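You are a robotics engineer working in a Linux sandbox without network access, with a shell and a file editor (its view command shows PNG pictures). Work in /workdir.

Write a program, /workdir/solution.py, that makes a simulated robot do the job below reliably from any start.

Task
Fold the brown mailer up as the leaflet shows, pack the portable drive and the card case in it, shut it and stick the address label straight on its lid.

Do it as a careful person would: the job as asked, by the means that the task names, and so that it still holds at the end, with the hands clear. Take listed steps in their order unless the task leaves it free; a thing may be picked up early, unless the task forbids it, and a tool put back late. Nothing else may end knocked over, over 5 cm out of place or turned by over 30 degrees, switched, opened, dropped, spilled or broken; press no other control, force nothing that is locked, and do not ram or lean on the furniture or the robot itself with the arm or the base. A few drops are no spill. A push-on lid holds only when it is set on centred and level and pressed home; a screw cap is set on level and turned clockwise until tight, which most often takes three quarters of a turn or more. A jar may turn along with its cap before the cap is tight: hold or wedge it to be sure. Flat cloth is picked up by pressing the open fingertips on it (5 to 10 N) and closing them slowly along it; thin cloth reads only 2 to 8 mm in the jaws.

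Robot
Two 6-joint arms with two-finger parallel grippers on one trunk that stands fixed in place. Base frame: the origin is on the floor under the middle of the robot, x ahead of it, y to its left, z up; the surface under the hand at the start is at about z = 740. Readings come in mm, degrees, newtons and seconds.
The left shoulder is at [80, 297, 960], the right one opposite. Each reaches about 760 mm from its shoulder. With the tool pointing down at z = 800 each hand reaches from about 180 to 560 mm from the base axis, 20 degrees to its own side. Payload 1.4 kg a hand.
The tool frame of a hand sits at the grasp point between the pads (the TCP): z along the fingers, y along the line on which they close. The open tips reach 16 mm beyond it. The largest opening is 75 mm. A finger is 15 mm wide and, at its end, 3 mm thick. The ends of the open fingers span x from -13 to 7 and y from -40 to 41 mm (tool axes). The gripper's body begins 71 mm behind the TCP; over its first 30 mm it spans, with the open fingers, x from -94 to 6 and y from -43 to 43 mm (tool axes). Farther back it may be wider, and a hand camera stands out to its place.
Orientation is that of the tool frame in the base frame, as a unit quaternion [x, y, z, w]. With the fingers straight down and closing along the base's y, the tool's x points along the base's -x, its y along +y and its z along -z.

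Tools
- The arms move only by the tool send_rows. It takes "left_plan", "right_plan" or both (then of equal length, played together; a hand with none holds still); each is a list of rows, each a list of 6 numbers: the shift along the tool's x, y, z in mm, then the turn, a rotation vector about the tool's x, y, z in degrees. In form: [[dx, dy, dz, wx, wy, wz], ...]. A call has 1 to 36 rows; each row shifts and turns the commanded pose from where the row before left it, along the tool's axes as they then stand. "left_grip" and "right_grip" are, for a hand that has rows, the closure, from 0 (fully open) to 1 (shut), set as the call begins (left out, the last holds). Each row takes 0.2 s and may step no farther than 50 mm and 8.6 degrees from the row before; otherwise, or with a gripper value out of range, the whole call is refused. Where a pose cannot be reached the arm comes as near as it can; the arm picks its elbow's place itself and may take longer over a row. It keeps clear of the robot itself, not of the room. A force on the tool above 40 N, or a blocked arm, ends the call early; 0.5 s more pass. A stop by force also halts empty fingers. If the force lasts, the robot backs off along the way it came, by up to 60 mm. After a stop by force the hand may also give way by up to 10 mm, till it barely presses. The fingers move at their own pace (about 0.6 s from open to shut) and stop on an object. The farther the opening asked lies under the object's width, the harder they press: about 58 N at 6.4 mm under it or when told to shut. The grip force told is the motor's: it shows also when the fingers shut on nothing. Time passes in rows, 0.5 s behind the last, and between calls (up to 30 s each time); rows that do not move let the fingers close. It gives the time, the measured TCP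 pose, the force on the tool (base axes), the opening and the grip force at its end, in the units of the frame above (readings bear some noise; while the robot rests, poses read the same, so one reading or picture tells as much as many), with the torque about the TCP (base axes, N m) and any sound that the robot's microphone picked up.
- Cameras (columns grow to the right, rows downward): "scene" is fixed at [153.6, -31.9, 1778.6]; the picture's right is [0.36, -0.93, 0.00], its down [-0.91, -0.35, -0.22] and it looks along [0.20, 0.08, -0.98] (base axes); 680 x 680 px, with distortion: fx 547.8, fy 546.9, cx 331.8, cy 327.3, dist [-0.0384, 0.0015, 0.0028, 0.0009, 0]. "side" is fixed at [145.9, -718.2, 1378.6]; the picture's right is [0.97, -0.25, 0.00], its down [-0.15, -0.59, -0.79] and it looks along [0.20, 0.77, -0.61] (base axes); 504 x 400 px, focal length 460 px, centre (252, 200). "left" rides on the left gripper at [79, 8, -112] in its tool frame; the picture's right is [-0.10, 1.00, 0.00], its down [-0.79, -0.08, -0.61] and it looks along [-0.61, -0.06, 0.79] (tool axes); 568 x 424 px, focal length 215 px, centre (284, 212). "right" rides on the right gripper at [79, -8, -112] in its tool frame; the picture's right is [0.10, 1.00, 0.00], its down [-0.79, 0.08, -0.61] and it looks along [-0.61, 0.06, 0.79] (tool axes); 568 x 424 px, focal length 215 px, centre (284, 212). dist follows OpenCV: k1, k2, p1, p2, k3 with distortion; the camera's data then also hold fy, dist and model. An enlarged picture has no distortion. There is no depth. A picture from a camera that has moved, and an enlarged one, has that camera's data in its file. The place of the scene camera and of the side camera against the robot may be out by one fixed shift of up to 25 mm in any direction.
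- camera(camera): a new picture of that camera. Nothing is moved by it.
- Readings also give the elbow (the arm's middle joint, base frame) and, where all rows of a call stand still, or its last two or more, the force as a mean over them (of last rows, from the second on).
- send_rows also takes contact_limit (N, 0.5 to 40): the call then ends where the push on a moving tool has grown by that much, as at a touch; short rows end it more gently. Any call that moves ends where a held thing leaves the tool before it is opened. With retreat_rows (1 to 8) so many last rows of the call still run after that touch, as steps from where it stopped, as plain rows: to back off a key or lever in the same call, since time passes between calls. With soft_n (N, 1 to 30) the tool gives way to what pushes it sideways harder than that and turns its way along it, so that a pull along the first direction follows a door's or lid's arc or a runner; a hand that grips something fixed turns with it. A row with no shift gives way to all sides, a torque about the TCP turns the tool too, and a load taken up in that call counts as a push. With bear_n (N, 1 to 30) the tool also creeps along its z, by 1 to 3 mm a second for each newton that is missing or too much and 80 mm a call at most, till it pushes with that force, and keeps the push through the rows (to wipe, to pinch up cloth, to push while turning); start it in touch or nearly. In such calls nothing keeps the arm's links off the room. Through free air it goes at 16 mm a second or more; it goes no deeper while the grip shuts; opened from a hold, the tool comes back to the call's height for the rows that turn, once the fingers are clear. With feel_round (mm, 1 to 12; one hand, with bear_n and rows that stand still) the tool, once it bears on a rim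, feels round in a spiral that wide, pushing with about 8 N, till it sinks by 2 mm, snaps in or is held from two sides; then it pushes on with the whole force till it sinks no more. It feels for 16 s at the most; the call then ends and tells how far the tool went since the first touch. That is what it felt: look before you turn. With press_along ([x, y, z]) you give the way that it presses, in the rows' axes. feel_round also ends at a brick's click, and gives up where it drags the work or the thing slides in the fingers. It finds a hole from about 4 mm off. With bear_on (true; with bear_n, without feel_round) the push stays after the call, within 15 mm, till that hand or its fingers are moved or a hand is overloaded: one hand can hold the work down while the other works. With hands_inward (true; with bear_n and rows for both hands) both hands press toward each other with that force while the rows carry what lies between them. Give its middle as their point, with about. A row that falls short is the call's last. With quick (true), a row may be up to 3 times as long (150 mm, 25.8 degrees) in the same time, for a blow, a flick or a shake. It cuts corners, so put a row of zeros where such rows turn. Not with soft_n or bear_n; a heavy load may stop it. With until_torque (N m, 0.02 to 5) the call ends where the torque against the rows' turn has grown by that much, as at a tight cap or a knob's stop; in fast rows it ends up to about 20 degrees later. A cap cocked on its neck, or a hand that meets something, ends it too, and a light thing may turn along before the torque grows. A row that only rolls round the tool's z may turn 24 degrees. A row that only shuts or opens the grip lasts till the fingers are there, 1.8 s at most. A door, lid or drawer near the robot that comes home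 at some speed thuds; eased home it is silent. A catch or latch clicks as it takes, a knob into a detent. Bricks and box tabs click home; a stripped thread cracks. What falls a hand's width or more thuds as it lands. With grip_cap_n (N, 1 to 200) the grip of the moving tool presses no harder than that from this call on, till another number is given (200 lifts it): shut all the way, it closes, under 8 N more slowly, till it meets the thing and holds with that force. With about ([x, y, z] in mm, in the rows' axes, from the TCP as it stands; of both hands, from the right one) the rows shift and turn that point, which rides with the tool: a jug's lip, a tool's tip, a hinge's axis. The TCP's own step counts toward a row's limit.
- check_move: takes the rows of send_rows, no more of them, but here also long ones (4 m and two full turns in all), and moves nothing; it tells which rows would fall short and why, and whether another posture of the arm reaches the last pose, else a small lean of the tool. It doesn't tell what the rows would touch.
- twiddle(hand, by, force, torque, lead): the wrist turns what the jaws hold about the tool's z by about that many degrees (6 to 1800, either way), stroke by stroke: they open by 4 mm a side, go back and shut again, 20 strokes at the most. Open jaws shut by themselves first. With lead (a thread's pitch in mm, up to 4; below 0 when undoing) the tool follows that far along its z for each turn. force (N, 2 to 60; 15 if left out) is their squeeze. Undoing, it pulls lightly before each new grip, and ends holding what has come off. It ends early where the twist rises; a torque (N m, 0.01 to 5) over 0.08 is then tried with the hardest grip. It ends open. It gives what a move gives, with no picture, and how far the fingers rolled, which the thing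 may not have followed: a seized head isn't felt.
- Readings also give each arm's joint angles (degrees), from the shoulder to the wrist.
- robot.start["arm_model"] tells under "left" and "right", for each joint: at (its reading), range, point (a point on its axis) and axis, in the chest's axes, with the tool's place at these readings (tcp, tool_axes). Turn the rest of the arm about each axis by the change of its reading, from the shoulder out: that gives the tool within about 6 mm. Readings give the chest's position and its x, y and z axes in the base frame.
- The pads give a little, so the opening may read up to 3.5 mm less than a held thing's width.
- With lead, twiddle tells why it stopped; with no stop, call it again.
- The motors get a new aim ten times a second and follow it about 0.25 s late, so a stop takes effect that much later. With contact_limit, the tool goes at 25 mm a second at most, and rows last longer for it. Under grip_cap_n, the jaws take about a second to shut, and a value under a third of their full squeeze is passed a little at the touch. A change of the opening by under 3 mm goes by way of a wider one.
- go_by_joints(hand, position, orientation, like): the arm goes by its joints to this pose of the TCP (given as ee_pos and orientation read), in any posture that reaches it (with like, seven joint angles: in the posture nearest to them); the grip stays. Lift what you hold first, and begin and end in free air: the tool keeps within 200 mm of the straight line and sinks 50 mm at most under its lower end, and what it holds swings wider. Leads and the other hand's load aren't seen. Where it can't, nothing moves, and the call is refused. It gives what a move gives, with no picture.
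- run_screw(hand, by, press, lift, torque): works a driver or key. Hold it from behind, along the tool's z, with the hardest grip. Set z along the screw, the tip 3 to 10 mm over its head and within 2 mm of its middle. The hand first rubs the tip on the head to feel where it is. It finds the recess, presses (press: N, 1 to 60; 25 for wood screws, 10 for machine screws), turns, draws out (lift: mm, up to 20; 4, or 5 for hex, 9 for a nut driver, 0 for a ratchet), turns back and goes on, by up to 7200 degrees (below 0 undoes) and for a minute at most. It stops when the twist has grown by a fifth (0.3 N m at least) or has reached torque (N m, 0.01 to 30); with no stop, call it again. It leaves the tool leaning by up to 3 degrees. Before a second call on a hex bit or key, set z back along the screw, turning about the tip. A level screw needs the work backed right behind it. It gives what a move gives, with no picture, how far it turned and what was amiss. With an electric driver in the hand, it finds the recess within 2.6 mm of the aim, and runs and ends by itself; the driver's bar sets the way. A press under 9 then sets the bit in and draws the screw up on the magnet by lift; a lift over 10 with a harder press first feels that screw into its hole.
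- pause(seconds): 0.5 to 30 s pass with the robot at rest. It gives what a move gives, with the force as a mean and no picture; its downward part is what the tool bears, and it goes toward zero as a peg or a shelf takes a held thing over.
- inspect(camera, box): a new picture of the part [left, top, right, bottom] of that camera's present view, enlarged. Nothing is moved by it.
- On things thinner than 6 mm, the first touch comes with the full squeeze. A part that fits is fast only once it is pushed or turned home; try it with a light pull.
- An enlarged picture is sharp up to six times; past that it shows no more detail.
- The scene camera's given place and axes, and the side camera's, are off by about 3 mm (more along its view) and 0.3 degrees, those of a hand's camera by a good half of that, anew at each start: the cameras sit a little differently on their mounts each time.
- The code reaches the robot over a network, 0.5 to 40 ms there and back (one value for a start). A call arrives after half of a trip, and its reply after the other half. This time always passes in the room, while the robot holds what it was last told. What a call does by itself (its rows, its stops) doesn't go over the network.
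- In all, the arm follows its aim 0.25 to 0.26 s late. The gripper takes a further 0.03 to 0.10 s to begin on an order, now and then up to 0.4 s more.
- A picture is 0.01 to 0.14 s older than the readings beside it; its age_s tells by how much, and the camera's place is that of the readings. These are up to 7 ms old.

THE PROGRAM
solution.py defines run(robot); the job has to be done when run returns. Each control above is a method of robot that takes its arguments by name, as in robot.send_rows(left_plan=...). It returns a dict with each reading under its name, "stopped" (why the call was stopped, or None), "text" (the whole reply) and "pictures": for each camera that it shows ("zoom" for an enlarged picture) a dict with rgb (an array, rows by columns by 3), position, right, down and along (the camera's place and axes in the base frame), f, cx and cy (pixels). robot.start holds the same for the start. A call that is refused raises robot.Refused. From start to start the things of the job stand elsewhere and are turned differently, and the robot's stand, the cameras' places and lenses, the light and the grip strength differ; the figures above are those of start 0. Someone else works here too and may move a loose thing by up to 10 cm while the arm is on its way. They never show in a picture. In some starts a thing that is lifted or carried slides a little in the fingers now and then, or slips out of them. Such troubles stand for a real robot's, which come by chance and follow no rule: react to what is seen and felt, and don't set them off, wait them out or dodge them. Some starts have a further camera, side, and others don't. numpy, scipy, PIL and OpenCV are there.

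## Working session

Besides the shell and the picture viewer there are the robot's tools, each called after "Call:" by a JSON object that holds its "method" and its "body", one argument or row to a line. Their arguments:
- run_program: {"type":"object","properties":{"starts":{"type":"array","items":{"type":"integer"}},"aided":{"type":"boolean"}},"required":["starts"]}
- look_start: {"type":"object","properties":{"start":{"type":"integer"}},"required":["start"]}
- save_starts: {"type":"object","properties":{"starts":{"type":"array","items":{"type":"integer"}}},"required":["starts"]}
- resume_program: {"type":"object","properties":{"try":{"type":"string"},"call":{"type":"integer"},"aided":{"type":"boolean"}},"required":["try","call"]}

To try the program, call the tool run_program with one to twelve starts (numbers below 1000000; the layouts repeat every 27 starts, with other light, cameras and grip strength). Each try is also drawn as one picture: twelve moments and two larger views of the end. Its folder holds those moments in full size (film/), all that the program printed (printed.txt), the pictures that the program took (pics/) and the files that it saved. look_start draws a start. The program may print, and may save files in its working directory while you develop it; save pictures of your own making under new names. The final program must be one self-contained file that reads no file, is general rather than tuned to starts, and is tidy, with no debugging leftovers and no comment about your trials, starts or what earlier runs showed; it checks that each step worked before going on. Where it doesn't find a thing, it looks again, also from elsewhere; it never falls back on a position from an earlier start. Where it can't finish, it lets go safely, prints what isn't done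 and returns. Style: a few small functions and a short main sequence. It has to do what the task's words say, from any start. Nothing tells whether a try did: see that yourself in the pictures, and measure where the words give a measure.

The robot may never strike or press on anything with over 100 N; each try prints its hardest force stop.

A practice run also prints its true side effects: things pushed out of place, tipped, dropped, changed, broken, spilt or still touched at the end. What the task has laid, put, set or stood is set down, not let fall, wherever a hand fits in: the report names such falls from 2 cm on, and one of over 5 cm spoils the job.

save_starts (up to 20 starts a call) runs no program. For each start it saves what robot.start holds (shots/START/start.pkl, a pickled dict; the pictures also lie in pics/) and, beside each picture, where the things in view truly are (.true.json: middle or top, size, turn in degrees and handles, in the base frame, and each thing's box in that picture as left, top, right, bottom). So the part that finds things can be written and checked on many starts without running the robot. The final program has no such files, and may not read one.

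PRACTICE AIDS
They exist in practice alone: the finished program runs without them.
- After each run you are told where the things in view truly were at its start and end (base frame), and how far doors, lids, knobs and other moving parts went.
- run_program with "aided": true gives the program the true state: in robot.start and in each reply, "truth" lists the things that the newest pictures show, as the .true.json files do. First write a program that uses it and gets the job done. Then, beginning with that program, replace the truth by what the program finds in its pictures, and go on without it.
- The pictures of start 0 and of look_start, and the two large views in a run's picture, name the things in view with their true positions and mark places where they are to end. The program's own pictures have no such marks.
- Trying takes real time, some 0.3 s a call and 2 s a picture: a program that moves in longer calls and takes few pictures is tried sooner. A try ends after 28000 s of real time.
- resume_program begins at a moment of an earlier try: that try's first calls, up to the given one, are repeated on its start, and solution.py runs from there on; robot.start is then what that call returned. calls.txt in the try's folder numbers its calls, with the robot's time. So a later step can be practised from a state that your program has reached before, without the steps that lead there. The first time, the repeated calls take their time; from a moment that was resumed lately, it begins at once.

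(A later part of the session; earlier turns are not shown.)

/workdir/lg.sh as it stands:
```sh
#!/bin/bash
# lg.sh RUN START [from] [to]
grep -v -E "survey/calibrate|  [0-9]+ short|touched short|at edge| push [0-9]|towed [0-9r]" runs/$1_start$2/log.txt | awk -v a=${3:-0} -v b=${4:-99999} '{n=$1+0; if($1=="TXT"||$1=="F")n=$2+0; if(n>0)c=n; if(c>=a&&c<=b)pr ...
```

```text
truly, at the end (base frame, mm): brown mailer middle [492.0, -28.0, 741.0], turned -79.0 degrees; portable drive middle [502.0, -54.0, 752.0], turned 12.0 degrees; brown mailer inside top [496.0, -28.0, 743.0], turned -79.0 degrees; card case middle [488.0, 6.0, 751.0], turned -170.0 degrees; address label middle [496.0, -47.0, 804.0], turned -80.0 degrees; brown mailer right wall top middle [510.0, -122.0, 805.0], turned to 83.5 degrees (shut 90.0, open 0.0); brown mailer left wall top middle [474.0, 65.0, 805.0], turned to 79.7 degrees (shut 90.0, open 0.0); brown mailer right front ear middle [473.0, -129.0, 774.0], turned to 89.5 degrees (shut 90.0, open 0.0); brown mailer right outer wall middle [510.0, -125.0, 773.0], turned to 89.6 degrees (shut 90.0, open 0.0); brown mailer left outer wall middle [473.0, 68.0, 773.0], turned to 89.6 degrees (shut 90.0, open 0.0); brown mailer right inner wall middle [509.0, -118.0, 774.0], turned to 95.8 degrees (shut 90.0, open 0.0); brown mailer left back ear middle [506.0, 71.0, 771.0], turned to 89.6 degrees (shut 90.0, open 0.0); brown mailer left inner wall middle [474.0, 61.0, 775.0], turned to 99.5 degrees (shut 90.0, open 0.0); brown mailer right lid wing middle [508.0, -110.0, 779.0], turned to 100.1 degrees (shut 90.0, open 0.0); brown mailer left lid wing middle [476.0, 53.0, 779.0], turned to 100.1 degrees (shut 90.0, open 0.0); brown mailer left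 front ear middle [437.0, 58.0, 774.0], turned to 89.5 degrees (shut 90.0, open 0.0)
truly, parts that move: brown mailer front wall turns from 90 (shut) to 0 (open) degrees: 0 at the start, 0 to 144.3 on the way, 84 at the end; brown mailer right front ear turns from 90 (shut) to 0 (open) degrees: -0 at the start, -22.2 to 137.7 on the way, 89.5 at the end; brown mailer right outer wall turns from 90 (shut) to 0 (open) degrees: 0 at the start, -0.7 to 91.4 on the way, 89.6 at the end; brown mailer left inner wall turns from 90 (shut) to 0 (open) degrees: 0 at the start, -0.1 to 111.1 on the way, 99.5 at the end; brown mailer left front ear turns from 90 (shut) to 0 (open) degrees: -0 at the start, -22.2 to 134.9 on the way, 89.5 at the end; brown mailer left wall top turns from 90 (shut) to 0 (open) degrees: 0 at the start, -0.6 to 90 on the way, 79.7 at the end; brown mailer right wall top turns from 90 (shut) to 0 (open) degrees: 0 at the start, -0.5 to 85.5 on the way, 83.5 at the end; brown mailer back wall turns from 90 (shut) to 0 (open) degrees: -0 at the start, -0.2 to 98.7 on the way, 91.1 at the end
done: calls 997 t=1508 real 2599 cpu 61

start 17: the program ran to its end; ended at 1572 s after 1092 calls; force stops 0; side effects: none; picture: runs/084_start17/film.png
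truly, at the start (base frame, mm): brown mailer middle [377.0, -102.0, 741.0], turned -80.0 degrees; portable drive middle [297.0, 257.0, 749.0], turned 34.0 degrees; brown mailer inside top [381.0, -101.0, 743.0], turned -80.0 degrees; card case middle [523.0, 148.0, 748.0], turned 61.0 degrees; address label middle [476.0, -432.0, 815.0], turned -92.0 degrees; brown mailer left inner wall middle [341.0, 94.0, 741.0], turned to 0.0 degrees (shut 90.0, open 0.0); brown mailer left wall top middle [347.0, 60.0, 741.0], turned to 0.0 degrees (shut 90.0, open 0.0); brown mailer right front ear middle [309.0, -239.0, 741.0], turned to -0.0 degrees (shut 90.0, open 0.0); brown mailer right outer wall middle [400.0, -230.0, 741.0], turned to 0.0 degrees (shut 90.0, open 0.0); brown mailer left outer wall middle [354.0, 26.0, 741.0], turned to 0.0 degrees (shut 90.0, open 0.0); brown mailer right wall top middle [406.0, -264.0, 741.0], turned to 0.0 degrees (shut 90.0, open 0.0); brown mailer left front ear middle [265.0, 2.0, 741.0], turned to -0.0 degrees (shut 90.0, open 0.0); brown mailer front wall middle [286.0, -119.0, 741.0], turned to 0.0 degrees (shut 90.0, open 0.0); brown mailer right inner wall middle [413.0, -298.0, 741.0], turned to 0.0 degrees (shut 90.0, open 0.0); brown mailer left back ear middle [445.0, 35.0, 741.0], turned to 0.0 degrees (shut 90.0, open 0.0); brown mailer right back ear middle [489.0, -206.0, 741.0], turned to 0.0 degrees (shut 90.0, open 0.0)
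truly, at the end (base frame, mm): brown mailer middle [492.0, -31.0, 741.0], turned -78.0 degrees; portable drive middle [504.0, -54.0, 752.0], turned 12.0 degrees; brown mailer inside top [496.0, -30.0, 743.0], turned -78.0 degrees; address label middle [502.0, -49.0, 804.0], turned -79.0 degrees; brown mailer right wall top middle [511.0, -124.0, 805.0], turned to 84.4 degrees (shut 90.0, open 0.0); brown mailer left wall top middle [473.0, 62.0, 805.0], turned to 89.4 degrees (shut 90.0, open 0.0); brown mailer right front ear middle [474.0, -132.0, 774.0], turned to 89.5 degrees (shut 90.0, open 0.0); brown mailer right outer wall middle [511.0, -128.0, 773.0], turned to 89.6 degrees (shut 90.0, open 0.0); brown mailer left outer wall middle [472.0, 65.0, 773.0], turned to 89.6 degrees (shut 90.0, open 0.0); brown mailer right inner wall middle [510.0, -121.0, 774.0], turned to 94.9 degrees (shut 90.0, open 0.0); brown mailer left back ear middle [505.0, 69.0, 771.0], turned to 89.6 degrees (shut 90.0, open 0.0); brown mailer left inner wall middle [473.0, 58.0, 774.0], turned to 90.0 degrees (shut 90.0, open 0.0); brown mailer right lid wing middle [509.0, -113.0, 779.0], turned to 99.6 degrees (shut 90.0, open 0.0); brown mailer left lid wing middle [475.0, 51.0, 779.0], turned to 98.7 degrees (shut 90.0, open 0.0); brown mailer left front ear middle [436.0, 55.0, 774.0], turned to 89.5 degrees (shut 90.0, open 0.0); brown mailer right back ear middle [543.0, -118.0, 771.0], turned to 89.6 degrees (shut 90.0, open 0.0)
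truly, parts that move: brown mailer left inner wall turns from 90 (shut) to 0 (open) degrees: 0 at the start, -0.1 to 105.1 on the way, 90 at the end; brown mailer left wall top turns from 90 (shut) to 0 (open) degrees: 0 at the start, -0.7 to 90.5 on the way, 89.4 at the end; brown mailer right front ear turns from 90 (shut) to 0 (open) degrees: -0 at the start, -12.6 to 134.7 on the way, 89.5 at the end; brown mailer right outer wall turns from 90 (shut) to 0 (open) degrees: 0 at the start, -0.2 to 91.9 on the way, 89.6 at the end; brown mailer left outer wall turns from 90 (shut) to 0 (open) degrees: 0 at the start, -0.1 to 90.4 on the way, 89.6 at the end; brown mailer right wall top turns from 90 (shut) to 0 (open) degrees: 0 at the start, -1.6 to 86.9 on the way, 84.4 at the end; brown mailer left front ear turns from 90 (shut) to 0 (open) degrees: -0 at the start, -12.6 to 137.2 on the way, 89.5 at the end; brown mailer front wall turns from 90 (shut) to 0 (open) degrees: 0 at the start, 0 to 140.9 on the way, 84.4 at the end
done: calls 1092 t=1571 real 2746 cpu 65

start 20: the program ran to its end; ended at 1509 s after 1039 calls; force stops 0; side effects: none; picture: runs/084_start20/film.png
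truly, at the start (base frame, mm): brown mailer middle [412.0, -22.0, 741.0], turned -77.0 degrees; portable drive middle [405.0, 276.0, 749.0], turned 18.0 degrees; brown mailer inside top [416.0, -21.0, 743.0], turned -77.0 degrees; card case middle [615.0, 345.0, 748.0], turned -71.0 degrees; address label middle [522.0, -383.0, 815.0], turned -91.0 degrees; brown mailer left inner wall middle [367.0, 172.0, 741.0], turned to 0.0 degrees (shut 90.0, open 0.0); brown mailer right front ear middle [351.0, -162.0, 741.0], turned to -0.0 degrees (shut 90.0, open 0.0); brown mailer left wall top middle [375.0, 139.0, 741.0], turned to 0.0 degrees (shut 90.0, open 0.0); brown mailer front wall middle [322.0, -43.0, 741.0], turned to 0.0 degrees (shut 90.0, open 0.0); brown mailer left outer wall middle [383.0, 105.0, 741.0], turned to 0.0 degrees (shut 90.0, open 0.0); brown mailer left front ear middle [295.0, 76.0, 741.0], turned to -0.0 degrees (shut 90.0, open 0.0); brown mailer right outer wall middle [442.0, -148.0, 741.0], turned to 0.0 degrees (shut 90.0, open 0.0); brown mailer right wall top middle [450.0, -182.0, 741.0], turned to 0.0 degrees (shut 90.0, open 0.0); brown mailer left back ear middle [474.0, 118.0, 741.0], turned to 0.0 degrees (shut 90.0, open 0.0); brown mailer right inner wall middle [458.0, -216.0, 741.0], turned to 0.0 degrees (shut 90.0, open 0.0); brown mailer right back ear middle [530.0, -120.0, 741.0], turned to 0.0 degrees (shut 90.0, open 0.0)
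truly, at the end (base frame, mm): brown mailer middle [492.0, -29.0, 741.0], turned -79.0 degrees; portable drive middle [506.0, -49.0, 752.0], turned 11.0 degrees; brown mailer inside top [496.0, -28.0, 743.0], turned -79.0 degrees; card case middle [492.0, 6.0, 751.0], turned 7.0 degrees; address label middle [499.0, -48.0, 805.0], turned -79.0 degrees; brown mailer right wall top middle [510.0, -123.0, 805.0], turned to 87.7 degrees (shut 90.0, open 0.0); brown mailer left wall top middle [474.0, 64.0, 805.0], turned to 85.5 degrees (shut 90.0, open 0.0); brown mailer right front ear middle [474.0, -130.0, 774.0], turned to 89.5 degrees (shut 90.0, open 0.0); brown mailer right outer wall middle [511.0, -126.0, 773.0], turned to 89.6 degrees (shut 90.0, open 0.0); brown mailer right inner wall middle [509.0, -119.0, 774.0], turned to 91.6 degrees (shut 90.0, open 0.0); brown mailer left outer wall middle [473.0, 68.0, 773.0], turned to 89.6 degrees (shut 90.0, open 0.0); label feeder middle [560.0, -384.0, 777.0], turned -91.0 degrees; brown mailer left back ear middle [507.0, 71.0, 771.0], turned to 89.6 degrees (shut 90.0, open 0.0); brown mailer right lid wing middle [508.0, -109.0, 779.0], turned to 102.9 degrees (shut 90.0, open 0.0); brown mailer left inner wall middle [474.0, 61.0, 774.0], turned to 93.8 degrees (shut 90.0, open 0.0); brown mailer left lid wing middle [476.0, 52.0, 779.0], turned to 100.9 degrees (shut 90.0, open 0.0)
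truly, parts that move: brown mailer left inner wall turns from 90 (shut) to 0 (open) degrees: 0 at the start, -0.1 to 110.5 on the way, 93.8 at the end; brown mailer right front ear turns from 90 (shut) to 0 (open) degrees: -0 at the start, -20.9 to 138.2 on the way, 89.5 at the end; brown mailer left wall top turns from 90 (shut) to 0 (open) degrees: 0 at the start, -0.4 to 91.4 on the way, 85.5 at the end; brown mailer front wall turns from 90 (shut) to 0 (open) degrees: 0 at the start, 0 to 143.9 on the way, 84.3 at the end; brown mailer left outer wall turns from 90 (shut) to 0 (open) degrees: 0 at the start, -0.1 to 90.4 on the way, 89.6 at the end; brown mailer left front ear turns from 90 (shut) to 0 (open) degrees: -0 at the start, -20.9 to 137.2 on the way, 89.5 at the end; brown mailer right outer wall turns from 90 (shut) to 0 (open) degrees: 0 at the start, -1.6 to 91.5 on the way, 89.6 at the end; brown mailer right wall top turns from 90 (shut) to 0 (open) degrees: 0 at the start, -0.4 to 89.8 on the way, 87.7 at the end
done: calls 1039 t=1509 real 2620 cpu 62

start 21: the program ran to its end; ended at 1617 s after 1126 calls; force stops 3, the hardest at 50 N; side effects: none; picture: runs/084_start21/film.png
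truly, at the start (base frame, mm): brown mailer middle [403.0, 48.0, 741.0], turned -124.0 degrees; portable drive middle [409.0, 285.0, 749.0], turned -118.0 degrees; brown mailer inside top [406.0, 45.0, 743.0], turned -124.0 degrees; card case middle [567.0, 292.0, 748.0], turned 13.0 degrees; address label middle [542.0, -365.0, 815.0], turned -58.0 degrees; brown mailer left front ear middle [394.0, 200.0, 741.0], turned to -0.0 degrees (shut 90.0, open 0.0); brown mailer right inner wall middle [293.0, -118.0, 741.0], turned to 0.0 degrees (shut 90.0, open 0.0); brown mailer right wall top middle [312.0, -90.0, 741.0], turned to 0.0 degrees (shut 90.0, open 0.0); brown mailer right outer wall middle [331.0, -61.0, 741.0], turned to 0.0 degrees (shut 90.0, open 0.0); brown mailer front wall middle [326.0, 99.0, 741.0], turned to 0.0 degrees (shut 90.0, open 0.0); brown mailer right back ear middle [411.0, -105.0, 741.0], turned to 0.0 degrees (shut 90.0, open 0.0); brown mailer left outer wall middle [475.0, 156.0, 741.0], turned to 0.0 degrees (shut 90.0, open 0.0); brown mailer right front ear middle [259.0, -4.0, 741.0], turned to -0.0 degrees (shut 90.0, open 0.0); brown mailer left wall top middle [494.0, 185.0, 741.0], turned to 0.0 degrees (shut 90.0, open 0.0); brown mailer left inner wall middle [513.0, 213.0, 741.0], turned to 0.0 degrees (shut 90.0, open 0.0); brown mailer right lid wing middle [496.0, -147.0, 741.0], turned to 0.0 degrees (shut 90.0, open 0.0)
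truly, at the end (base frame, mm): brown mailer middle [490.0, -25.0, 741.0], turned -78.0 degrees; portable drive middle [505.0, -47.0, 752.0], turned -168.0 degrees; brown mailer inside top [494.0, -25.0, 743.0], turned -78.0 degrees; card case middle [488.0, 9.0, 751.0], turned 11.0 degrees; address label middle [499.0, -44.0, 804.0], turned -79.0 degrees; brown mailer right wall top middle [509.0, -119.0, 805.0], turned to 80.6 degrees (shut 90.0, open 0.0); brown mailer left wall top middle [471.0, 68.0, 805.0], turned to 88.8 degrees (shut 90.0, open 0.0); brown mailer right front ear middle [473.0, -126.0, 774.0], turned to 89.5 degrees (shut 90.0, open 0.0); label feeder middle [574.0, -345.0, 777.0], turned -58.0 degrees; brown mailer right outer wall middle [510.0, -122.0, 773.0], turned to 89.6 degrees (shut 90.0, open 0.0); brown mailer right inner wall middle [508.0, -115.0, 775.0], turned to 98.6 degrees (shut 90.0, open 0.0); brown mailer left outer wall middle [470.0, 71.0, 773.0], turned to 89.6 degrees (shut 90.0, open 0.0); brown mailer left back ear middle [504.0, 75.0, 771.0], turned to 89.6 degrees (shut 90.0, open 0.0); brown mailer right lid wing middle [507.0, -106.0, 779.0], turned to 101.9 degrees (shut 90.0, open 0.0); brown mailer left inner wall middle [472.0, 64.0, 774.0], turned to 90.6 degrees (shut 90.0, open 0.0); brown mailer left lid wing middle [474.0, 55.0, 779.0], turned to 102.0 degrees (shut 90.0, open 0.0)
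truly, parts that move: brown mailer left front ear turns from 90 (shut) to 0 (open) degrees: -0 at the start, -23.2 to 136.8 on the way, 89.5 at the end; brown mailer right inner wall turns from 90 (shut) to 0 (open) degrees: 0 at the start, -0.1 to 120.3 on the way, 98.6 at the end; brown mailer right wall top turns from 90 (shut) to 0 (open) degrees: 0 at the start, -0.2 to 83.4 on the way, 80.6 at the end; brown mailer right outer wall turns from 90 (shut) to 0 (open) degrees: 0 at the start, -0.4 to 91.8 on the way, 89.6 at the end; brown mailer front wall turns from 90 (shut) to 0 (open) degrees: 0 at the start, 0 to 144.7 on the way, 84.4 at the end; brown mailer right back ear turns from 90 (shut) to 0 (open) degrees: 0 at the start, -13.8 to 137.5 on the way, 89.6 at the end; brown mailer left outer wall turns from 90 (shut) to 0 (open) degrees: 0 at the start, -0.1 to 90.4 on the way, 89.6 at the end; brown mailer right front ear turns from 90 (shut) to 0 (open) degrees: -0 at the start, -23.2 to 138.8 on the way, 89.5 at the end
<lambda>: stopped in row 2 (right hand): the force on the tool passed its limit at 40 N (the readings are from after the stop); the commanded pose is now the measured one
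put_in: stopped in row 8 (left hand): the held thing left the tool; the commanded pose is now the measured one
put_in: stopped in row 14 (left hand): the held thing left the tool; the commanded pose is now the measured one
done: calls 1126 t=1617 real 2902 cpu 69

start 2: the program ran to its end; ended at 1609 s after 1111 calls; force stops 1, the hardest at 40 N; side effects: none; picture: runs/084_start2/film.png
truly, at the start (base frame, mm): brown mailer middle [403.0, 4.0, 741.0], turned -114.0 degrees; portable drive middle [400.0, 346.0, 749.0], turned -39.0 degrees; brown mailer inside top [407.0, 2.0, 743.0], turned -114.0 degrees; card case middle [639.0, 327.0, 748.0], turned -47.0 degrees; address label middle [447.0, -313.0, 815.0], turned -59.0 degrees; purple receipt tray middle [385.0, -530.0, 757.0], turned 0.0 degrees; brown mailer left front ear middle [368.0, 153.0, 741.0], turned to -0.0 degrees (shut 90.0, open 0.0); brown mailer left wall top middle [469.0, 155.0, 741.0], turned to 0.0 degrees (shut 90.0, open 0.0); brown mailer left outer wall middle [455.0, 123.0, 741.0], turned to 0.0 degrees (shut 90.0, open 0.0); brown mailer left inner wall middle [483.0, 186.0, 741.0], turned to 0.0 degrees (shut 90.0, open 0.0); brown mailer front wall middle [318.0, 41.0, 741.0], turned to 0.0 degrees (shut 90.0, open 0.0); yellow tab middle [335.0, -686.0, 751.0], turned -90.0 degrees; label feeder middle [479.0, -293.0, 777.0], turned -59.0 degrees; white receipt tray middle [570.0, -530.0, 757.0], turned 0.0 degrees; brown mailer left back ear middle [536.0, 79.0, 741.0], turned to 0.0 degrees (shut 90.0, open 0.0); green tab middle [335.0, -762.0, 751.0], turned -90.0 degrees
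truly, at the end (base frame, mm): brown mailer middle [490.0, -24.0, 741.0], turned -79.0 degrees; portable drive middle [505.0, -48.0, 752.0], turned 10.0 degrees; brown mailer inside top [494.0, -24.0, 743.0], turned -79.0 degrees; card case middle [490.0, 7.0, 751.0], turned 7.0 degrees; address label middle [498.0, -43.0, 805.0], turned -79.0 degrees; label feeder middle [479.0, -293.0, 777.0], turned -59.0 degrees; brown mailer right wall top middle [508.0, -118.0, 805.0], turned to 86.7 degrees (shut 90.0, open 0.0); brown mailer left wall top middle [472.0, 69.0, 805.0], turned to 81.0 degrees (shut 90.0, open 0.0); brown mailer right front ear middle [472.0, -125.0, 774.0], turned to 89.5 degrees (shut 90.0, open 0.0); brown mailer right outer wall middle [509.0, -121.0, 773.0], turned to 89.6 degrees (shut 90.0, open 0.0); brown mailer left outer wall middle [472.0, 72.0, 773.0], turned to 89.6 degrees (shut 90.0, open 0.0); brown mailer right inner wall middle [507.0, -114.0, 774.0], turned to 92.7 degrees (shut 90.0, open 0.0); brown mailer left back ear middle [505.0, 75.0, 771.0], turned to 89.6 degrees (shut 90.0, open 0.0); brown mailer right lid wing middle [506.0, -105.0, 779.0], turned to 101.0 degrees (shut 90.0, open 0.0); brown mailer left inner wall middle [473.0, 65.0, 775.0], turned to 98.3 degrees (shut 90.0, open 0.0); brown mailer left lid wing middle [475.0, 57.0, 779.0], turned to 100.1 degrees (shut 90.0, open 0.0)
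truly, parts that move: brown mailer left front ear turns from 90 (shut) to 0 (open) degrees: -0 at the start, -21.5 to 136.1 on the way, 89.5 at the end; brown mailer left wall top turns from 90 (shut) to 0 (open) degrees: 0 at the start, -0.4 to 90.9 on the way, 81 at the end; brown mailer left outer wall turns from 90 (shut) to 0 (open) degrees: 0 at the start, -0.1 to 90.4 on the way, 89.6 at the end; brown mailer left inner wall turns from 90 (shut) to 0 (open) degrees: 0 at the start, 0 to 111.1 on the way, 98.3 at the end; brown mailer front wall turns from 90 (shut) to 0 (open) degrees: 0 at the start, 0 to 144 on the way, 84.3 at the end; brown mailer left back ear turns from 90 (shut) to 0 (open) degrees: 0 at the start, -13.6 to 132.4 on the way, 89.6 at the end; brown mailer right inner wall turns from 90 (shut) to 0 (open) degrees: 0 at the start, -0.1 to 120.4 on the way, 92.7 at the end; brown mailer right wall top turns from 90 (shut) to 0 (open) degrees: 0 at the start, -0.3 to 89.1 on the way, 86.7 at the end
put_in: the card case is not where it was seen
put_in: the card case lies out of reach
put_in: the card case lies out of reach
done: calls 1111 t=1608 real 2824 cpu 72

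start 8: the program ran to its end; ended at 1480 s after 1003 calls; force stops 0; side effects: none; picture: runs/084_start8/film.png
truly, at the start (base frame, mm): brown mailer middle [425.0, -101.0, 741.0], turned -115.0 degrees; portable drive middle [513.0, 216.0, 749.0], turned -132.0 degrees; brown mailer inside top [429.0, -103.0, 743.0], turned -115.0 degrees; card case middle [627.0, 162.0, 748.0], turned -90.0 degrees; address label middle [444.0, -459.0, 815.0], turned -61.0 degrees; brown mailer right front ear middle [290.0, -173.0, 741.0], turned to -0.0 degrees (shut 90.0, open 0.0); brown mailer front wall middle [342.0, -61.0, 741.0], turned to 0.0 degrees (shut 90.0, open 0.0); brown mailer right outer wall middle [370.0, -219.0, 741.0], turned to 0.0 degrees (shut 90.0, open 0.0); brown mailer right wall top middle [355.0, -250.0, 741.0], turned to 0.0 degrees (shut 90.0, open 0.0); brown mailer right inner wall middle [340.0, -281.0, 741.0], turned to 0.0 degrees (shut 90.0, open 0.0); brown mailer right back ear middle [456.0, -251.0, 741.0], turned to 0.0 degrees (shut 90.0, open 0.0); brown mailer back wall middle [510.0, -141.0, 741.0], turned to -0.0 degrees (shut 90.0, open 0.0); brown mailer left front ear middle [395.0, 49.0, 741.0], turned to -0.0 degrees (shut 90.0, open 0.0); brown mailer left outer wall middle [481.0, 16.0, 741.0], turned to 0.0 degrees (shut 90.0, open 0.0); brown mailer left wall top middle [496.0, 48.0, 741.0], turned to 0.0 degrees (shut 90.0, open 0.0); brown mailer right lid wing middle [546.0, -280.0, 741.0], turned to 0.0 degrees (shut 90.0, open 0.0)
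truly, at the end (base frame, mm): brown mailer middle [492.0, -26.0, 741.0], turned -79.0 degrees; brown mailer inside top [496.0, -25.0, 743.0], turned -79.0 degrees; card case middle [487.0, 7.0, 751.0], turned 11.0 degrees; address label middle [499.0, -45.0, 804.0], turned -79.0 degrees; brown mailer right wall top middle [510.0, -119.0, 805.0], turned to 85.5 degrees (shut 90.0, open 0.0); brown mailer left wall top middle [473.0, 67.0, 805.0], turned to 86.5 degrees (shut 90.0, open 0.0); brown mailer right front ear middle [474.0, -127.0, 774.0], turned to 89.5 degrees (shut 90.0, open 0.0); brown mailer right outer wall middle [511.0, -123.0, 773.0], turned to 89.6 degrees (shut 90.0, open 0.0); brown mailer left outer wall middle [472.0, 71.0, 773.0], turned to 89.6 degrees (shut 90.0, open 0.0); brown mailer right inner wall middle [510.0, -116.0, 774.0], turned to 93.8 degrees (shut 90.0, open 0.0); brown mailer left back ear middle [506.0, 74.0, 771.0], turned to 89.6 degrees (shut 90.0, open 0.0); brown mailer right lid wing middle [508.0, -106.0, 779.0], turned to 102.4 degrees (shut 90.0, open 0.0); brown mailer left inner wall middle [474.0, 64.0, 774.0], turned to 92.8 degrees (shut 90.0, open 0.0); brown mailer left lid wing middle [475.0, 57.0, 779.0], turned to 96.4 degrees (shut 90.0, open 0.0); brown mailer left front ear middle [437.0, 60.0, 774.0], turned to 89.5 degrees (shut 90.0, open 0.0); brown mailer right back ear middle [543.0, -113.0, 771.0], turned to 89.6 degrees (shut 90.0, open 0.0)
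truly, parts that move: brown mailer right front ear turns from 90 (shut) to 0 (open) degrees: -0 at the start, -18.8 to 136.6 on the way, 89.5 at the end; brown mailer front wall turns from 90 (shut) to 0 (open) degrees: 0 at the start, 0 to 143.1 on the way, 84.2 at the end; brown mailer right outer wall turns from 90 (shut) to 0 (open) degrees: 0 at the start, -0.5 to 91.5 on the way, 89.6 at the end; brown mailer right wall top turns from 90 (shut) to 0 (open) degrees: 0 at the start, -0.2 to 87.2 on the way, 85.5 at the end; brown mailer right inner wall turns from 90 (shut) to 0 (open) degrees: 0 at the start, 0 to 119.5 on the way, 93.8 at the end; brown mailer right back ear turns from 90 (shut) to 0 (open) degrees: 0 at the start, -13.4 to 137.7 on the way, 89.6 at the end; brown mailer back wall turns from 90 (shut) to 0 (open) degrees: -0 at the start, -0.1 to 98.8 on the way, 91.2 at the end; brown mailer left front ear turns from 90 (shut) to 0 (open) degrees: -0 at the start, -18.8 to 136.9 on the way, 89.5 at the end
done: calls 1003 t=1479 real 2609 cpu 62

start 16: the program ran to its end; ended at 1592 s after 1090 calls; force stops 0; side effects: none; picture: runs/084_start16/film.png
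truly, at the start (base frame, mm): brown mailer middle [317.0, 56.0, 741.0], turned -92.0 degrees; portable drive middle [606.0, 262.0, 749.0], turned -62.0 degrees; brown mailer inside top [321.0, 56.0, 743.0], turned -92.0 degrees; card case middle [496.0, 349.0, 748.0], turned -157.0 degrees; address label middle [505.0, -278.0, 815.0], turned -106.0 degrees; brown mailer right front ear middle [222.0, -64.0, 741.0], turned to -0.0 degrees (shut 90.0, open 0.0); brown mailer left inner wall middle [322.0, 255.0, 741.0], turned to 0.0 degrees (shut 90.0, open 0.0); brown mailer left wall top middle [321.0, 221.0, 741.0], turned to 0.0 degrees (shut 90.0, open 0.0); brown mailer right outer wall middle [314.0, -74.0, 741.0], turned to 0.0 degrees (shut 90.0, open 0.0); brown mailer right wall top middle [313.0, -109.0, 741.0], turned to 0.0 degrees (shut 90.0, open 0.0); brown mailer left outer wall middle [321.0, 186.0, 741.0], turned to 0.0 degrees (shut 90.0, open 0.0); brown mailer right inner wall middle [312.0, -143.0, 741.0], turned to 0.0 degrees (shut 90.0, open 0.0); brown mailer left front ear middle [229.0, 181.0, 741.0], turned to -0.0 degrees (shut 90.0, open 0.0); brown mailer left back ear middle [412.0, 176.0, 741.0], turned to 0.0 degrees (shut 90.0, open 0.0); brown mailer front wall middle [224.0, 59.0, 741.0], turned to 0.0 degrees (shut 90.0, open 0.0); brown mailer right back ear middle [405.0, -69.0, 741.0], turned to 0.0 degrees (shut 90.0, open 0.0)
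truly, at the end (base frame, mm): brown mailer middle [494.0, -17.0, 741.0], turned -78.0 degrees; portable drive middle [504.0, -42.0, 752.0], turned 11.0 degrees; brown mailer inside top [498.0, -16.0, 743.0], turned -78.0 degrees; card case middle [490.0, 14.0, 751.0], turned -168.0 degrees; address label middle [502.0, -38.0, 804.0], turned -79.0 degrees; label feeder middle [542.0, -289.0, 777.0], turned -106.0 degrees; brown mailer right wall top middle [513.0, -110.0, 805.0], turned to 82.3 degrees (shut 90.0, open 0.0); brown mailer left wall top middle [474.0, 76.0, 805.0], turned to 84.7 degrees (shut 90.0, open 0.0); brown mailer right front ear middle [476.0, -118.0, 774.0], turned to 89.5 degrees (shut 90.0, open 0.0); brown mailer right outer wall middle [514.0, -114.0, 773.0], turned to 89.6 degrees (shut 90.0, open 0.0); brown mailer left outer wall middle [474.0, 79.0, 773.0], turned to 89.6 degrees (shut 90.0, open 0.0); brown mailer left back ear middle [507.0, 83.0, 771.0], turned to 89.6 degrees (shut 90.0, open 0.0); brown mailer right inner wall middle [512.0, -107.0, 774.0], turned to 97.0 degrees (shut 90.0, open 0.0); brown mailer left inner wall middle [475.0, 72.0, 774.0], turned to 94.6 degrees (shut 90.0, open 0.0); brown mailer right lid wing middle [511.0, -98.0, 779.0], turned to 100.5 degrees (shut 90.0, open 0.0); brown mailer left lid wing middle [477.0, 63.0, 779.0], turned to 101.9 degrees (shut 90.0, open 0.0)
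truly, parts that move: brown mailer right front ear turns from 90 (shut) to 0 (open) degrees: -0 at the start, -16.7 to 137 on the way, 89.5 at the end; brown mailer left inner wall turns from 90 (shut) to 0 (open) degrees: 0 at the start, 0 to 112 on the way, 94.6 at the end; brown mailer left wall top turns from 90 (shut) to 0 (open) degrees: 0 at the start, -0.5 to 89.5 on the way, 84.7 at the end; brown mailer right outer wall turns from 90 (shut) to 0 (open) degrees: 0 at the start, -0.5 to 92.1 on the way, 89.6 at the end; brown mailer right wall top turns from 90 (shut) to 0 (open) degrees: 0 at the start, -0.4 to 84.6 on the way, 82.3 at the end; brown mailer left outer wall turns from 90 (shut) to 0 (open) degrees: 0 at the start, -0.1 to 90.4 on the way, 89.6 at the end; brown mailer right inner wall turns from 90 (shut) to 0 (open) degrees: 0 at the start, 0 to 121.4 on the way, 97 at the end; brown mailer left front ear turns from 90 (shut) to 0 (open) degrees: -0 at the start, -16.7 to 138.4 on the way, 89.5 at the end
done: calls 1090 t=1592 real 2752 cpu 68

start 22: the program ran to its end; ended at 1521 s after 1074 calls; force stops 0; side effects: none; picture: runs/084_start22/film.png
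truly, at the start (base frame, mm): brown mailer middle [321.0, -113.0, 741.0], turned -64.0 degrees; portable drive middle [279.0, 159.0, 749.0], turned 173.0 degrees; brown mailer inside top [325.0, -111.0, 743.0], turned -64.0 degrees; card case middle [492.0, 266.0, 748.0], turned 137.0 degrees; address label middle [415.0, -512.0, 815.0], turned -77.0 degrees; brown mailer left wall top middle [249.0, 36.0, 741.0], turned to 0.0 degrees (shut 90.0, open 0.0); brown mailer left outer wall middle [265.0, 4.0, 741.0], turned to 0.0 degrees (shut 90.0, open 0.0); brown mailer left inner wall middle [235.0, 67.0, 741.0], turned to 0.0 degrees (shut 90.0, open 0.0); brown mailer right outer wall middle [378.0, -230.0, 741.0], turned to 0.0 degrees (shut 90.0, open 0.0); brown mailer right front ear middle [292.0, -263.0, 741.0], turned to -0.0 degrees (shut 90.0, open 0.0); brown mailer left back ear middle [350.0, 37.0, 741.0], turned to 0.0 degrees (shut 90.0, open 0.0); brown mailer right wall top middle [393.0, -261.0, 741.0], turned to 0.0 degrees (shut 90.0, open 0.0); brown mailer left front ear middle [185.0, -42.0, 741.0], turned to -0.0 degrees (shut 90.0, open 0.0); brown mailer right inner wall middle [408.0, -292.0, 741.0], turned to 0.0 degrees (shut 90.0, open 0.0); brown mailer front wall middle [237.0, -153.0, 741.0], turned to 0.0 degrees (shut 90.0, open 0.0); brown mailer right back ear middle [457.0, -183.0, 741.0], turned to 0.0 degrees (shut 90.0, open 0.0)
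truly, at the end (base frame, mm): brown mailer middle [492.0, -28.0, 741.0], turned -79.0 degrees; portable drive middle [505.0, -52.0, 752.0], turned -168.0 degrees; brown mailer inside top [496.0, -28.0, 743.0], turned -79.0 degrees; card case middle [487.0, 5.0, 751.0], turned -170.0 degrees; address label middle [498.0, -50.0, 804.0], turned -80.0 degrees; brown mailer right wall top middle [511.0, -122.0, 805.0], turned to 79.8 degrees (shut 90.0, open 0.0); brown mailer left wall top middle [474.0, 65.0, 805.0], turned to 88.1 degrees (shut 90.0, open 0.0); brown mailer right front ear middle [474.0, -129.0, 774.0], turned to 89.5 degrees (shut 90.0, open 0.0); brown mailer right outer wall middle [511.0, -125.0, 773.0], turned to 89.6 degrees (shut 90.0, open 0.0); brown mailer left outer wall middle [473.0, 68.0, 773.0], turned to 89.6 degrees (shut 90.0, open 0.0); brown mailer right inner wall middle [510.0, -118.0, 775.0], turned to 99.5 degrees (shut 90.0, open 0.0); brown mailer left back ear middle [506.0, 71.0, 771.0], turned to 89.6 degrees (shut 90.0, open 0.0); brown mailer right lid wing middle [509.0, -109.0, 779.0], turned to 100.7 degrees (shut 90.0, open 0.0); brown mailer left inner wall middle [474.0, 61.0, 774.0], turned to 91.3 degrees (shut 90.0, open 0.0); brown mailer left lid wing middle [476.0, 52.0, 779.0], turned to 101.3 degrees (shut 90.0, open 0.0); brown mailer left front ear middle [437.0, 58.0, 774.0], turned to 89.5 degrees (shut 90.0, open 0.0)
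truly, parts that move: brown mailer left wall top turns from 90 (shut) to 0 (open) degrees: 0 at the start, -0.7 to 89.9 on the way, 88.1 at the end; brown mailer left outer wall turns from 90 (shut) to 0 (open) degrees: 0 at the start, -0.1 to 90.4 on the way, 89.6 at the end; brown mailer left inner wall turns from 90 (shut) to 0 (open) degrees: 0 at the start, -0.1 to 111.4 on the way, 91.3 at the end; brown mailer right outer wall turns from 90 (shut) to 0 (open) degrees: 0 at the start, -0.6 to 91.9 on the way, 89.6 at the end; brown mailer right front ear turns from 90 (shut) to 0 (open) degrees: -0 at the start, -22.9 to 137.9 on the way, 89.5 at the end; brown mailer left back ear turns from 90 (shut) to 0 (open) degrees: 0 at the start, -12.9 to 130.5 on the way, 89.6 at the end; brown mailer right wall top turns from 90 (shut) to 0 (open) degrees: 0 at the start, -0.5 to 81.6 on the way, 79.8 at the end; brown mailer left front ear turns from 90 (shut) to 0 (open) degrees: -0 at the start, -22.9 to 133.7 on the way, 89.5 at the end
done: calls 1074 t=1520 real 2672 cpu 63

start 1: the program ran to its end; ended at 1740 s after 1250 calls; force stops 1, the hardest at 40 N; side effects: none; picture: runs/084_start1/film.png
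truly, at the start (base frame, mm): brown mailer middle [344.0, -11.0, 741.0], turned -120.0 degrees; portable drive middle [437.0, 258.0, 749.0], turned 163.0 degrees; brown mailer inside top [347.0, -13.0, 743.0], turned -120.0 degrees; card case middle [556.0, 289.0, 748.0], turned 151.0 degrees; address label middle [480.0, -385.0, 815.0], turned -72.0 degrees; brown mailer right outer wall middle [278.0, -123.0, 741.0], turned to 0.0 degrees (shut 90.0, open 0.0); brown mailer right front ear middle [203.0, -70.0, 741.0], turned to -0.0 degrees (shut 90.0, open 0.0); brown mailer right wall top middle [261.0, -153.0, 741.0], turned to 0.0 degrees (shut 90.0, open 0.0); brown mailer right inner wall middle [243.0, -183.0, 741.0], turned to 0.0 degrees (shut 90.0, open 0.0); brown mailer front wall middle [264.0, 36.0, 741.0], turned to 0.0 degrees (shut 90.0, open 0.0); brown mailer right back ear middle [361.0, -163.0, 741.0], turned to 0.0 degrees (shut 90.0, open 0.0); brown mailer back wall middle [424.0, -58.0, 741.0], turned to -0.0 degrees (shut 90.0, open 0.0); brown mailer right lid wing middle [448.0, -200.0, 741.0], turned to 0.0 degrees (shut 90.0, open 0.0); brown mailer left front ear middle [326.0, 141.0, 741.0], turned to -0.0 degrees (shut 90.0, open 0.0); brown mailer left outer wall middle [409.0, 102.0, 741.0], turned to 0.0 degrees (shut 90.0, open 0.0); brown mailer lid middle [503.0, -104.0, 741.0], turned to -0.0 degrees (shut 90.0, open 0.0)
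truly, at the end (base frame, mm): brown mailer middle [490.0, -26.0, 741.0], turned -79.0 degrees; portable drive middle [492.0, -76.0, 752.0], turned -165.0 degrees; brown mailer inside top [494.0, -25.0, 743.0], turned -79.0 degrees; card case middle [486.0, 8.0, 751.0], turned -169.0 degrees; address label middle [497.0, -44.0, 805.0], turned -80.0 degrees; label feeder middle [516.0, -374.0, 777.0], turned -72.0 degrees; brown mailer right wall top middle [508.0, -119.0, 805.0], turned to 80.3 degrees (shut 90.0, open 0.0); brown mailer left wall top middle [471.0, 67.0, 805.0], turned to 79.0 degrees (shut 90.0, open 0.0); brown mailer right front ear middle [472.0, -127.0, 774.0], turned to 89.5 degrees (shut 90.0, open 0.0); brown mailer right outer wall middle [509.0, -123.0, 773.0], turned to 89.6 degrees (shut 90.0, open 0.0); brown mailer left outer wall middle [471.0, 71.0, 773.0], turned to 89.7 degrees (shut 90.0, open 0.0); brown mailer right inner wall middle [508.0, -116.0, 775.0], turned to 98.9 degrees (shut 90.0, open 0.0); brown mailer left back ear middle [504.0, 74.0, 771.0], turned to 89.6 degrees (shut 90.0, open 0.0); brown mailer left inner wall middle [472.0, 64.0, 775.0], turned to 100.2 degrees (shut 90.0, open 0.0); brown mailer left lid wing middle [474.0, 55.0, 779.0], turned to 100.7 degrees (shut 90.0, open 0.0); brown mailer left front ear middle [435.0, 60.0, 774.0], turned to 89.5 degrees (shut 90.0, open 0.0)
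truly, parts that move: brown mailer right outer wall turns from 90 (shut) to 0 (open) degrees: 0 at the start, -0.3 to 91.8 on the way, 89.6 at the end; brown mailer right front ear turns from 90 (shut) to 0 (open) degrees: -0 at the start, -12.3 to 137.3 on the way, 89.5 at the end; brown mailer right wall top turns from 90 (shut) to 0 (open) degrees: 0 at the start, -0.9 to 82 on the way, 80.3 at the end; brown mailer right inner wall turns from 90 (shut) to 0 (open) degrees: 0 at the start, 0 to 120.5 on the way, 98.9 at the end; brown mailer front wall turns from 90 (shut) to 0 (open) degrees: 0 at the start, 0 to 140.8 on the way, 83.8 at the end; brown mailer right back ear turns from 90 (shut) to 0 (open) degrees: 0 at the start, -14.6 to 138 on the way, 89.6 at the end; brown mailer back wall turns from 90 (shut) to 0 (open) degrees: -0 at the start, -0.1 to 100.5 on the way, 91.2 at the end; brown mailer right lid wing turns from 90 (shut) to 0 (open) degrees: 0 at the start, 0 to 169.6 on the way, 133.8 at the end
<lambda>: stopped in row 6 (right hand): the force on the tool passed its limit at 40 N (the readings are from after the stop); the commanded pose is now the measured one
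<lambda>: a hand fell short of its aim
<lambda>: a hand fell short of its aim
done: calls 1250 t=1739 real 3070 cpu 75

start 4: the program ran to its end; ended at 1511 s after 1034 calls; force stops 0; side effects: none; picture: runs/084_start4/film.png
truly, at the start (base frame, mm): brown mailer middle [378.0, -70.0, 741.0], turned -84.0 degrees; portable drive middle [368.0, 294.0, 749.0], turned -139.0 degrees; brown mailer inside top [382.0, -70.0, 743.0], turned -84.0 degrees; card case middle [547.0, 204.0, 748.0], turned -45.0 degrees; address label middle [530.0, -338.0, 815.0], turned -78.0 degrees; brown mailer front wall middle [286.0, -79.0, 741.0], turned to 0.0 degrees (shut 90.0, open 0.0); brown mailer right front ear middle [299.0, -201.0, 741.0], turned to -0.0 degrees (shut 90.0, open 0.0); brown mailer right outer wall middle [391.0, -199.0, 741.0], turned to 0.0 degrees (shut 90.0, open 0.0); brown mailer left front ear middle [275.0, 43.0, 741.0], turned to -0.0 degrees (shut 90.0, open 0.0); brown mailer right wall top middle [394.0, -234.0, 741.0], turned to 0.0 degrees (shut 90.0, open 0.0); brown mailer back wall middle [471.0, -61.0, 741.0], turned to -0.0 degrees (shut 90.0, open 0.0); brown mailer left wall top middle [362.0, 94.0, 741.0], turned to 0.0 degrees (shut 90.0, open 0.0); brown mailer left inner wall middle [358.0, 128.0, 741.0], turned to 0.0 degrees (shut 90.0, open 0.0); brown mailer left outer wall middle [365.0, 59.0, 741.0], turned to 0.0 degrees (shut 90.0, open 0.0); brown mailer right inner wall middle [398.0, -268.0, 741.0], turned to 0.0 degrees (shut 90.0, open 0.0); brown mailer right back ear middle [481.0, -183.0, 741.0], turned to 0.0 degrees (shut 90.0, open 0.0)
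truly, at the end (base frame, mm): brown mailer middle [491.0, -24.0, 741.0], turned -79.0 degrees; portable drive middle [498.0, -49.0, 752.0], turned -168.0 degrees; brown mailer inside top [495.0, -24.0, 743.0], turned -79.0 degrees; card case middle [486.0, 12.0, 751.0], turned 11.0 degrees; address label middle [498.0, -42.0, 805.0], turned -80.0 degrees; label feeder middle [567.0, -331.0, 777.0], turned -78.0 degrees; brown mailer right wall top middle [510.0, -118.0, 805.0], turned to 81.7 degrees (shut 90.0, open 0.0); brown mailer left wall top middle [472.0, 69.0, 805.0], turned to 88.9 degrees (shut 90.0, open 0.0); brown mailer right front ear middle [473.0, -125.0, 774.0], turned to 89.5 degrees (shut 90.0, open 0.0); brown mailer right outer wall middle [510.0, -121.0, 773.0], turned to 89.6 degrees (shut 90.0, open 0.0); brown mailer right inner wall middle [509.0, -114.0, 774.0], turned to 97.6 degrees (shut 90.0, open 0.0); brown mailer left outer wall middle [472.0, 72.0, 773.0], turned to 89.6 degrees (shut 90.0, open 0.0); brown mailer left back ear middle [505.0, 75.0, 771.0], turned to 89.6 degrees (shut 90.0, open 0.0); brown mailer right lid wing middle [507.0, -105.0, 779.0], turned to 100.6 degrees (shut 90.0, open 0.0); brown mailer left inner wall middle [473.0, 65.0, 774.0], turned to 90.5 degrees (shut 90.0, open 0.0); brown mailer left lid wing middle [475.0, 57.0, 779.0], turned to 100.2 degrees (shut 90.0, open 0.0)
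truly, parts that move: brown mailer front wall turns from 90 (shut) to 0 (open) degrees: 0 at the start, 0 to 144 on the way, 84.5 at the end; brown mailer right front ear turns from 90 (shut) to 0 (open) degrees: -0 at the start, -21.3 to 135.3 on the way, 89.5 at the end; brown mailer right outer wall turns from 90 (shut) to 0 (open) degrees: 0 at the start, -1.1 to 91.5 on the way, 89.6 at the end; brown mailer left front ear turns from 90 (shut) to 0 (open) degrees: -0 at the start, -21.3 to 135.6 on the way, 89.5 at the end; brown mailer right wall top turns from 90 (shut) to 0 (open) degrees: 0 at the start, -1.9 to 84.3 on the way, 81.7 at the end; brown mailer back wall turns from 90 (shut) to 0 (open) degrees: -0 at the start, -0.2 to 97.5 on the way, 91.2 at the end; brown mailer left wall top turns from 90 (shut) to 0 (open) degrees: 0 at the start, -0.5 to 90.2 on the way, 88.9 at the end; brown mailer left inner wall turns from 90 (shut) to 0 (open) degrees: 0 at the start, 0 to 111.8 on the way, 90.5 at the end
done: calls 1034 t=1510 real 2672 cpu 64
```

```bash
cd /workdir && ./lg.sh 084 3 560 | head -70; echo ------; ./lg.sh 084 24 470 | tail -30
```

```text
565 look turn_ears q0.96 box 401 33 -1 err -1 1 0 beR=84 
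575 look pin_floor/hold_down q0.95 box 402 33 -1 err -0 1 -0  
578   over F[25, 1] w[0.2, 0.0]  box 402 33 -1 err -0 1 -0 feR=136 
586 look turn_ears q0.95 box 402 33 -1 err -1 1 -0 feR=82 
== 4 closing the side walls 586 t=835 real 1587 cpu 36
597 look pin_floor/hold_down q0.94 box 403 33 -1 err -0 1 -0  
621 look close_sides/close_side q0.96 box 403 32 -1 err -1 0 -0  
631 look pin_floor/hold_down q0.95 box 403 32 -1 err -1 1 -0  
655 look close_sides/close_side q0.95 box 403 32 -1 err -1 1 -0  
665 look pin_floor/hold_down q0.95 box 404 32 -1 err -0 1 -0  
690 look close_sides/close_side q0.96 box 404 32 -1 err -1 1 -0 iR=14 
700 look pin_floor/hold_down q0.94 box 405 32 -1 err -0 1 -0  
713   swept F[23, 0] w[0.2, 0.0]  box 405 32 -1 err -2 1 -1 iR=27 tR=8 oR=67 
716   narrowed F[22, 4] w[0.2, 28.7]  box 405 32 -1 err -2 1 -1 tR=53 iR=38 oR=91 beR=96 feR=96 
720 (88, 58, 28, 7) r at 29 86 60 -0 -46 29 lag -12 13 -20 F -2 1 7 w 28.3
721 (90, 50, 20, 6) r at 30 85 55 -0 -47 22 lag -13 14 -20 F -1 -0 7 w 28.1
  TXT 722 close_side/roll_side stopped in row 1 (right hand): the held thing left the tool; the commanded pose is now the measured one
  TXT 723 close_side/roll_side stopped in row 3 (right hand): the held thing left the tool; the commanded pose is now the measured one
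  TXT 724 close_side/roll_side stopped in row 4 (right hand): the held thing left the tool; the commanded pose is now the measured one
  TXT 725 close_side/roll_side stopped in row 3 (right hand): the held thing left the tool; the commanded pose is now the measured one
>> <lambda>: stopped in row 3 (right hand): the held thing left the tool; the commanded pose is now the measured one
726 stuck  box 405 32 -1 err -3 -10 -2 tR=63 iR=70 beR=89 oR=87 feR=89 
734 look close_sides q0.94 box 405 43 0 err -1 1 -1 iR=37 tR=35 oR=52 feR=82 
744 look pin_floor/hold_down q0.94 box 406 43 0 err 0 1 -1  
759   swept F[23, 0] w[0.0, 0.0]  box 406 43 0 err -1 1 -1 beR=83 
762   narrowed F[22, 7] w[0.0, 27.8]  box 406 43 0 err -1 1 -1 iR=57 tR=56 oR=55 
766 (88, 58, 28, 7) r at 46 84 77 -0 -51 29 lag -29 14 -37 F -1 2 12 w 27.3
767 (90, 50, 20, 6) r at 50 80 75 1 -52 23 lag -32 18 -39 F -1 1 13 w 27.3
768 (92, 41, 10, 4) r at 56 77 72 2 -54 13 lag -34 19 -39 F -1 1 14 w 27.4
769 (95, 32, 0, 2) r at 63 76 69 3 -56 3 lag -36 20 -40 F 0 0 16 w 27.5
778   held 32 F[0, 26] w[0.0, 11.9]  box 406 43 0 err -1 -0 1 TILT17 beR=130 oR=77 back=89 lid=-2 feR=128 front=89 
786   held 17 F[0, 24] w[0.0, 0.7]  box 406 43 0 err 11 -2 4 TILT28 beR=127 iR=47 tR=66 feR=88 front=86 
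793   held 12 F[0, 24] w[0.0, 0.0]  box 406 43 0 err 12 -4 5 TILT29 beR=119 iR=50 oR=74 
801   held 17 F[1, 25] w[0.0, 0.1]  box 406 43 0 err 16 -4 3 TILT28 beR=92 iR=58 tR=58 
809   held 17 F[0, 24] w[0.0, 0.0]  box 406 43 0 err 22 -2 1 TILT27 beR=88 iR=64 tR=54 back=86 
>> <lambda>: an inner wall's tabs do not click home
816 stuck  box 406 43 0 err 64 10 5 beR=83 iR=37 back=71 tR=38 oR=51 feR=84 
824 look close_sides q0.91 box 342 34 -5 err 0 1 -0 feR=83(seen 77) 
834 look pin_floor/hold_down q0.90 box 342 34 -5 err -1 1 -0 iR=37(seen 41) feR=83(seen 77) 
848   swept F[25, 0] w[0.1, 0.0]  box 342 34 -5 err -1 1 -0  
851   narrowed F[25, 8] w[0.1, 28.0]  box 342 34 -5 err -1 1 -0 iR=52 beR=104 tR=57 oR=62 
855 (88, 58, 28, 7) r at 42 76 79 0 -50 32 lag -24 25 -39 F -1 0 13 w 27.7
856 (90, 50, 20, 6) r at 44 70 75 1 -51 26 lag -25 30 -38 F -2 0 13 w 27.7
857 (92, 41, 10, 4) r at 51 64 72 3 -53 16 lag -27 33 -38 F -3 -1 16 w 27.7
858 (95, 32, 0, 2) r at 61 64 68 5 -55 5 lag -34 32 -39 F -0 -1 18 w 27.6
864   held 17 F[0, 26] w[0.1, 12.4]  box 342 34 -5 err -6 2 -0 TILT23 iR=48 beR=162 tR=59 oR=83 back=92 feR=88 front=84 
872   held 17 F[0, 26] w[0.1, 0.4]  box 342 34 -5 err -5 1 1 TILT23 beR=158 
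879   held 12 F[0, 28] w[0.1, 0.1]  box 342 34 -5 err 0 1 -0 TILT24 beR=154 
886   held 12 F[-1, 27] w[0.1, 0.0]  box 342 34 -5 err 5 2 -2 TILT24 beR=150 
894   held 17 F[0, 27] w[0.1, 0.0]  box 342 34 -5 err 9 3 -3 TILT24 beR=145 
>> <lambda>: an inner wall's tabs do not click home
901 stuck  box 342 34 -5 err 26 18 14 TILT75 feR=82 iR=37 oR=52 tR=38 beR=97 back=75 
909 look close_sides q0.21 box 342 34 -5 err 27 18 14 TILT74 iR=37(seen 41) feR=82(seen 77) beR=97(seen 86) 
913 look close_sides q0.24 box 342 34 -5 err 27 18 14 TILT74 feR=82(seen 77) iR=37(seen 41) beR=97(seen 86) 
917 look close_sides q0.25 box 342 34 -5 err 27 18 14 TILT74 iR=37(seen 41) feR=82(seen 77) beR=97(seen 86) 
918 end  box 342 34 -5 err 27 18 14 TILT74  
>> Not done: closing the side walls the mailer cannot be made out call 918 real 2273
------
470   over F[19, 1] w[0.0, 0.2]  box 391 -28 -2 err -1 -0 1 feR=139 
478 look turn_ears q0.95 box 392 -29 -3 err -0 -1 0 feR=83 
== 4 closing the side walls 478 t=750 real 1446 cpu 36
486 look pin_floor/hold_down q0.95 box 392 -29 -2 err -0 -1 1  
510 look close_sides/close_side q0.96 box 392 -29 -3 err -0 -1 0  
518 look pin_floor/hold_down q0.95 box 392 -30 -2 err -0 -2 1  
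542 look close_sides/close_side q0.95 box 392 -29 -2 err -0 -1 1  
550 look pin_floor/hold_down q0.94 box 392 -30 -2 err -0 -2 1  
574 look close_sides/close_side q0.96 box 392 -29 -2 err -0 -1 1  
582 look pin_floor/hold_down q0.95 box 392 -30 -2 err 0 -2 1  
636 look close_sides/close_side q0.96 box 393 -29 -2 err -0 -1 -0  
637 end  box 393 -29 -2 err -0 -1 -0  
>> Not done: closing the side walls a crease of the mailer, ('inner', -1), springs back call 637 real 1763
```

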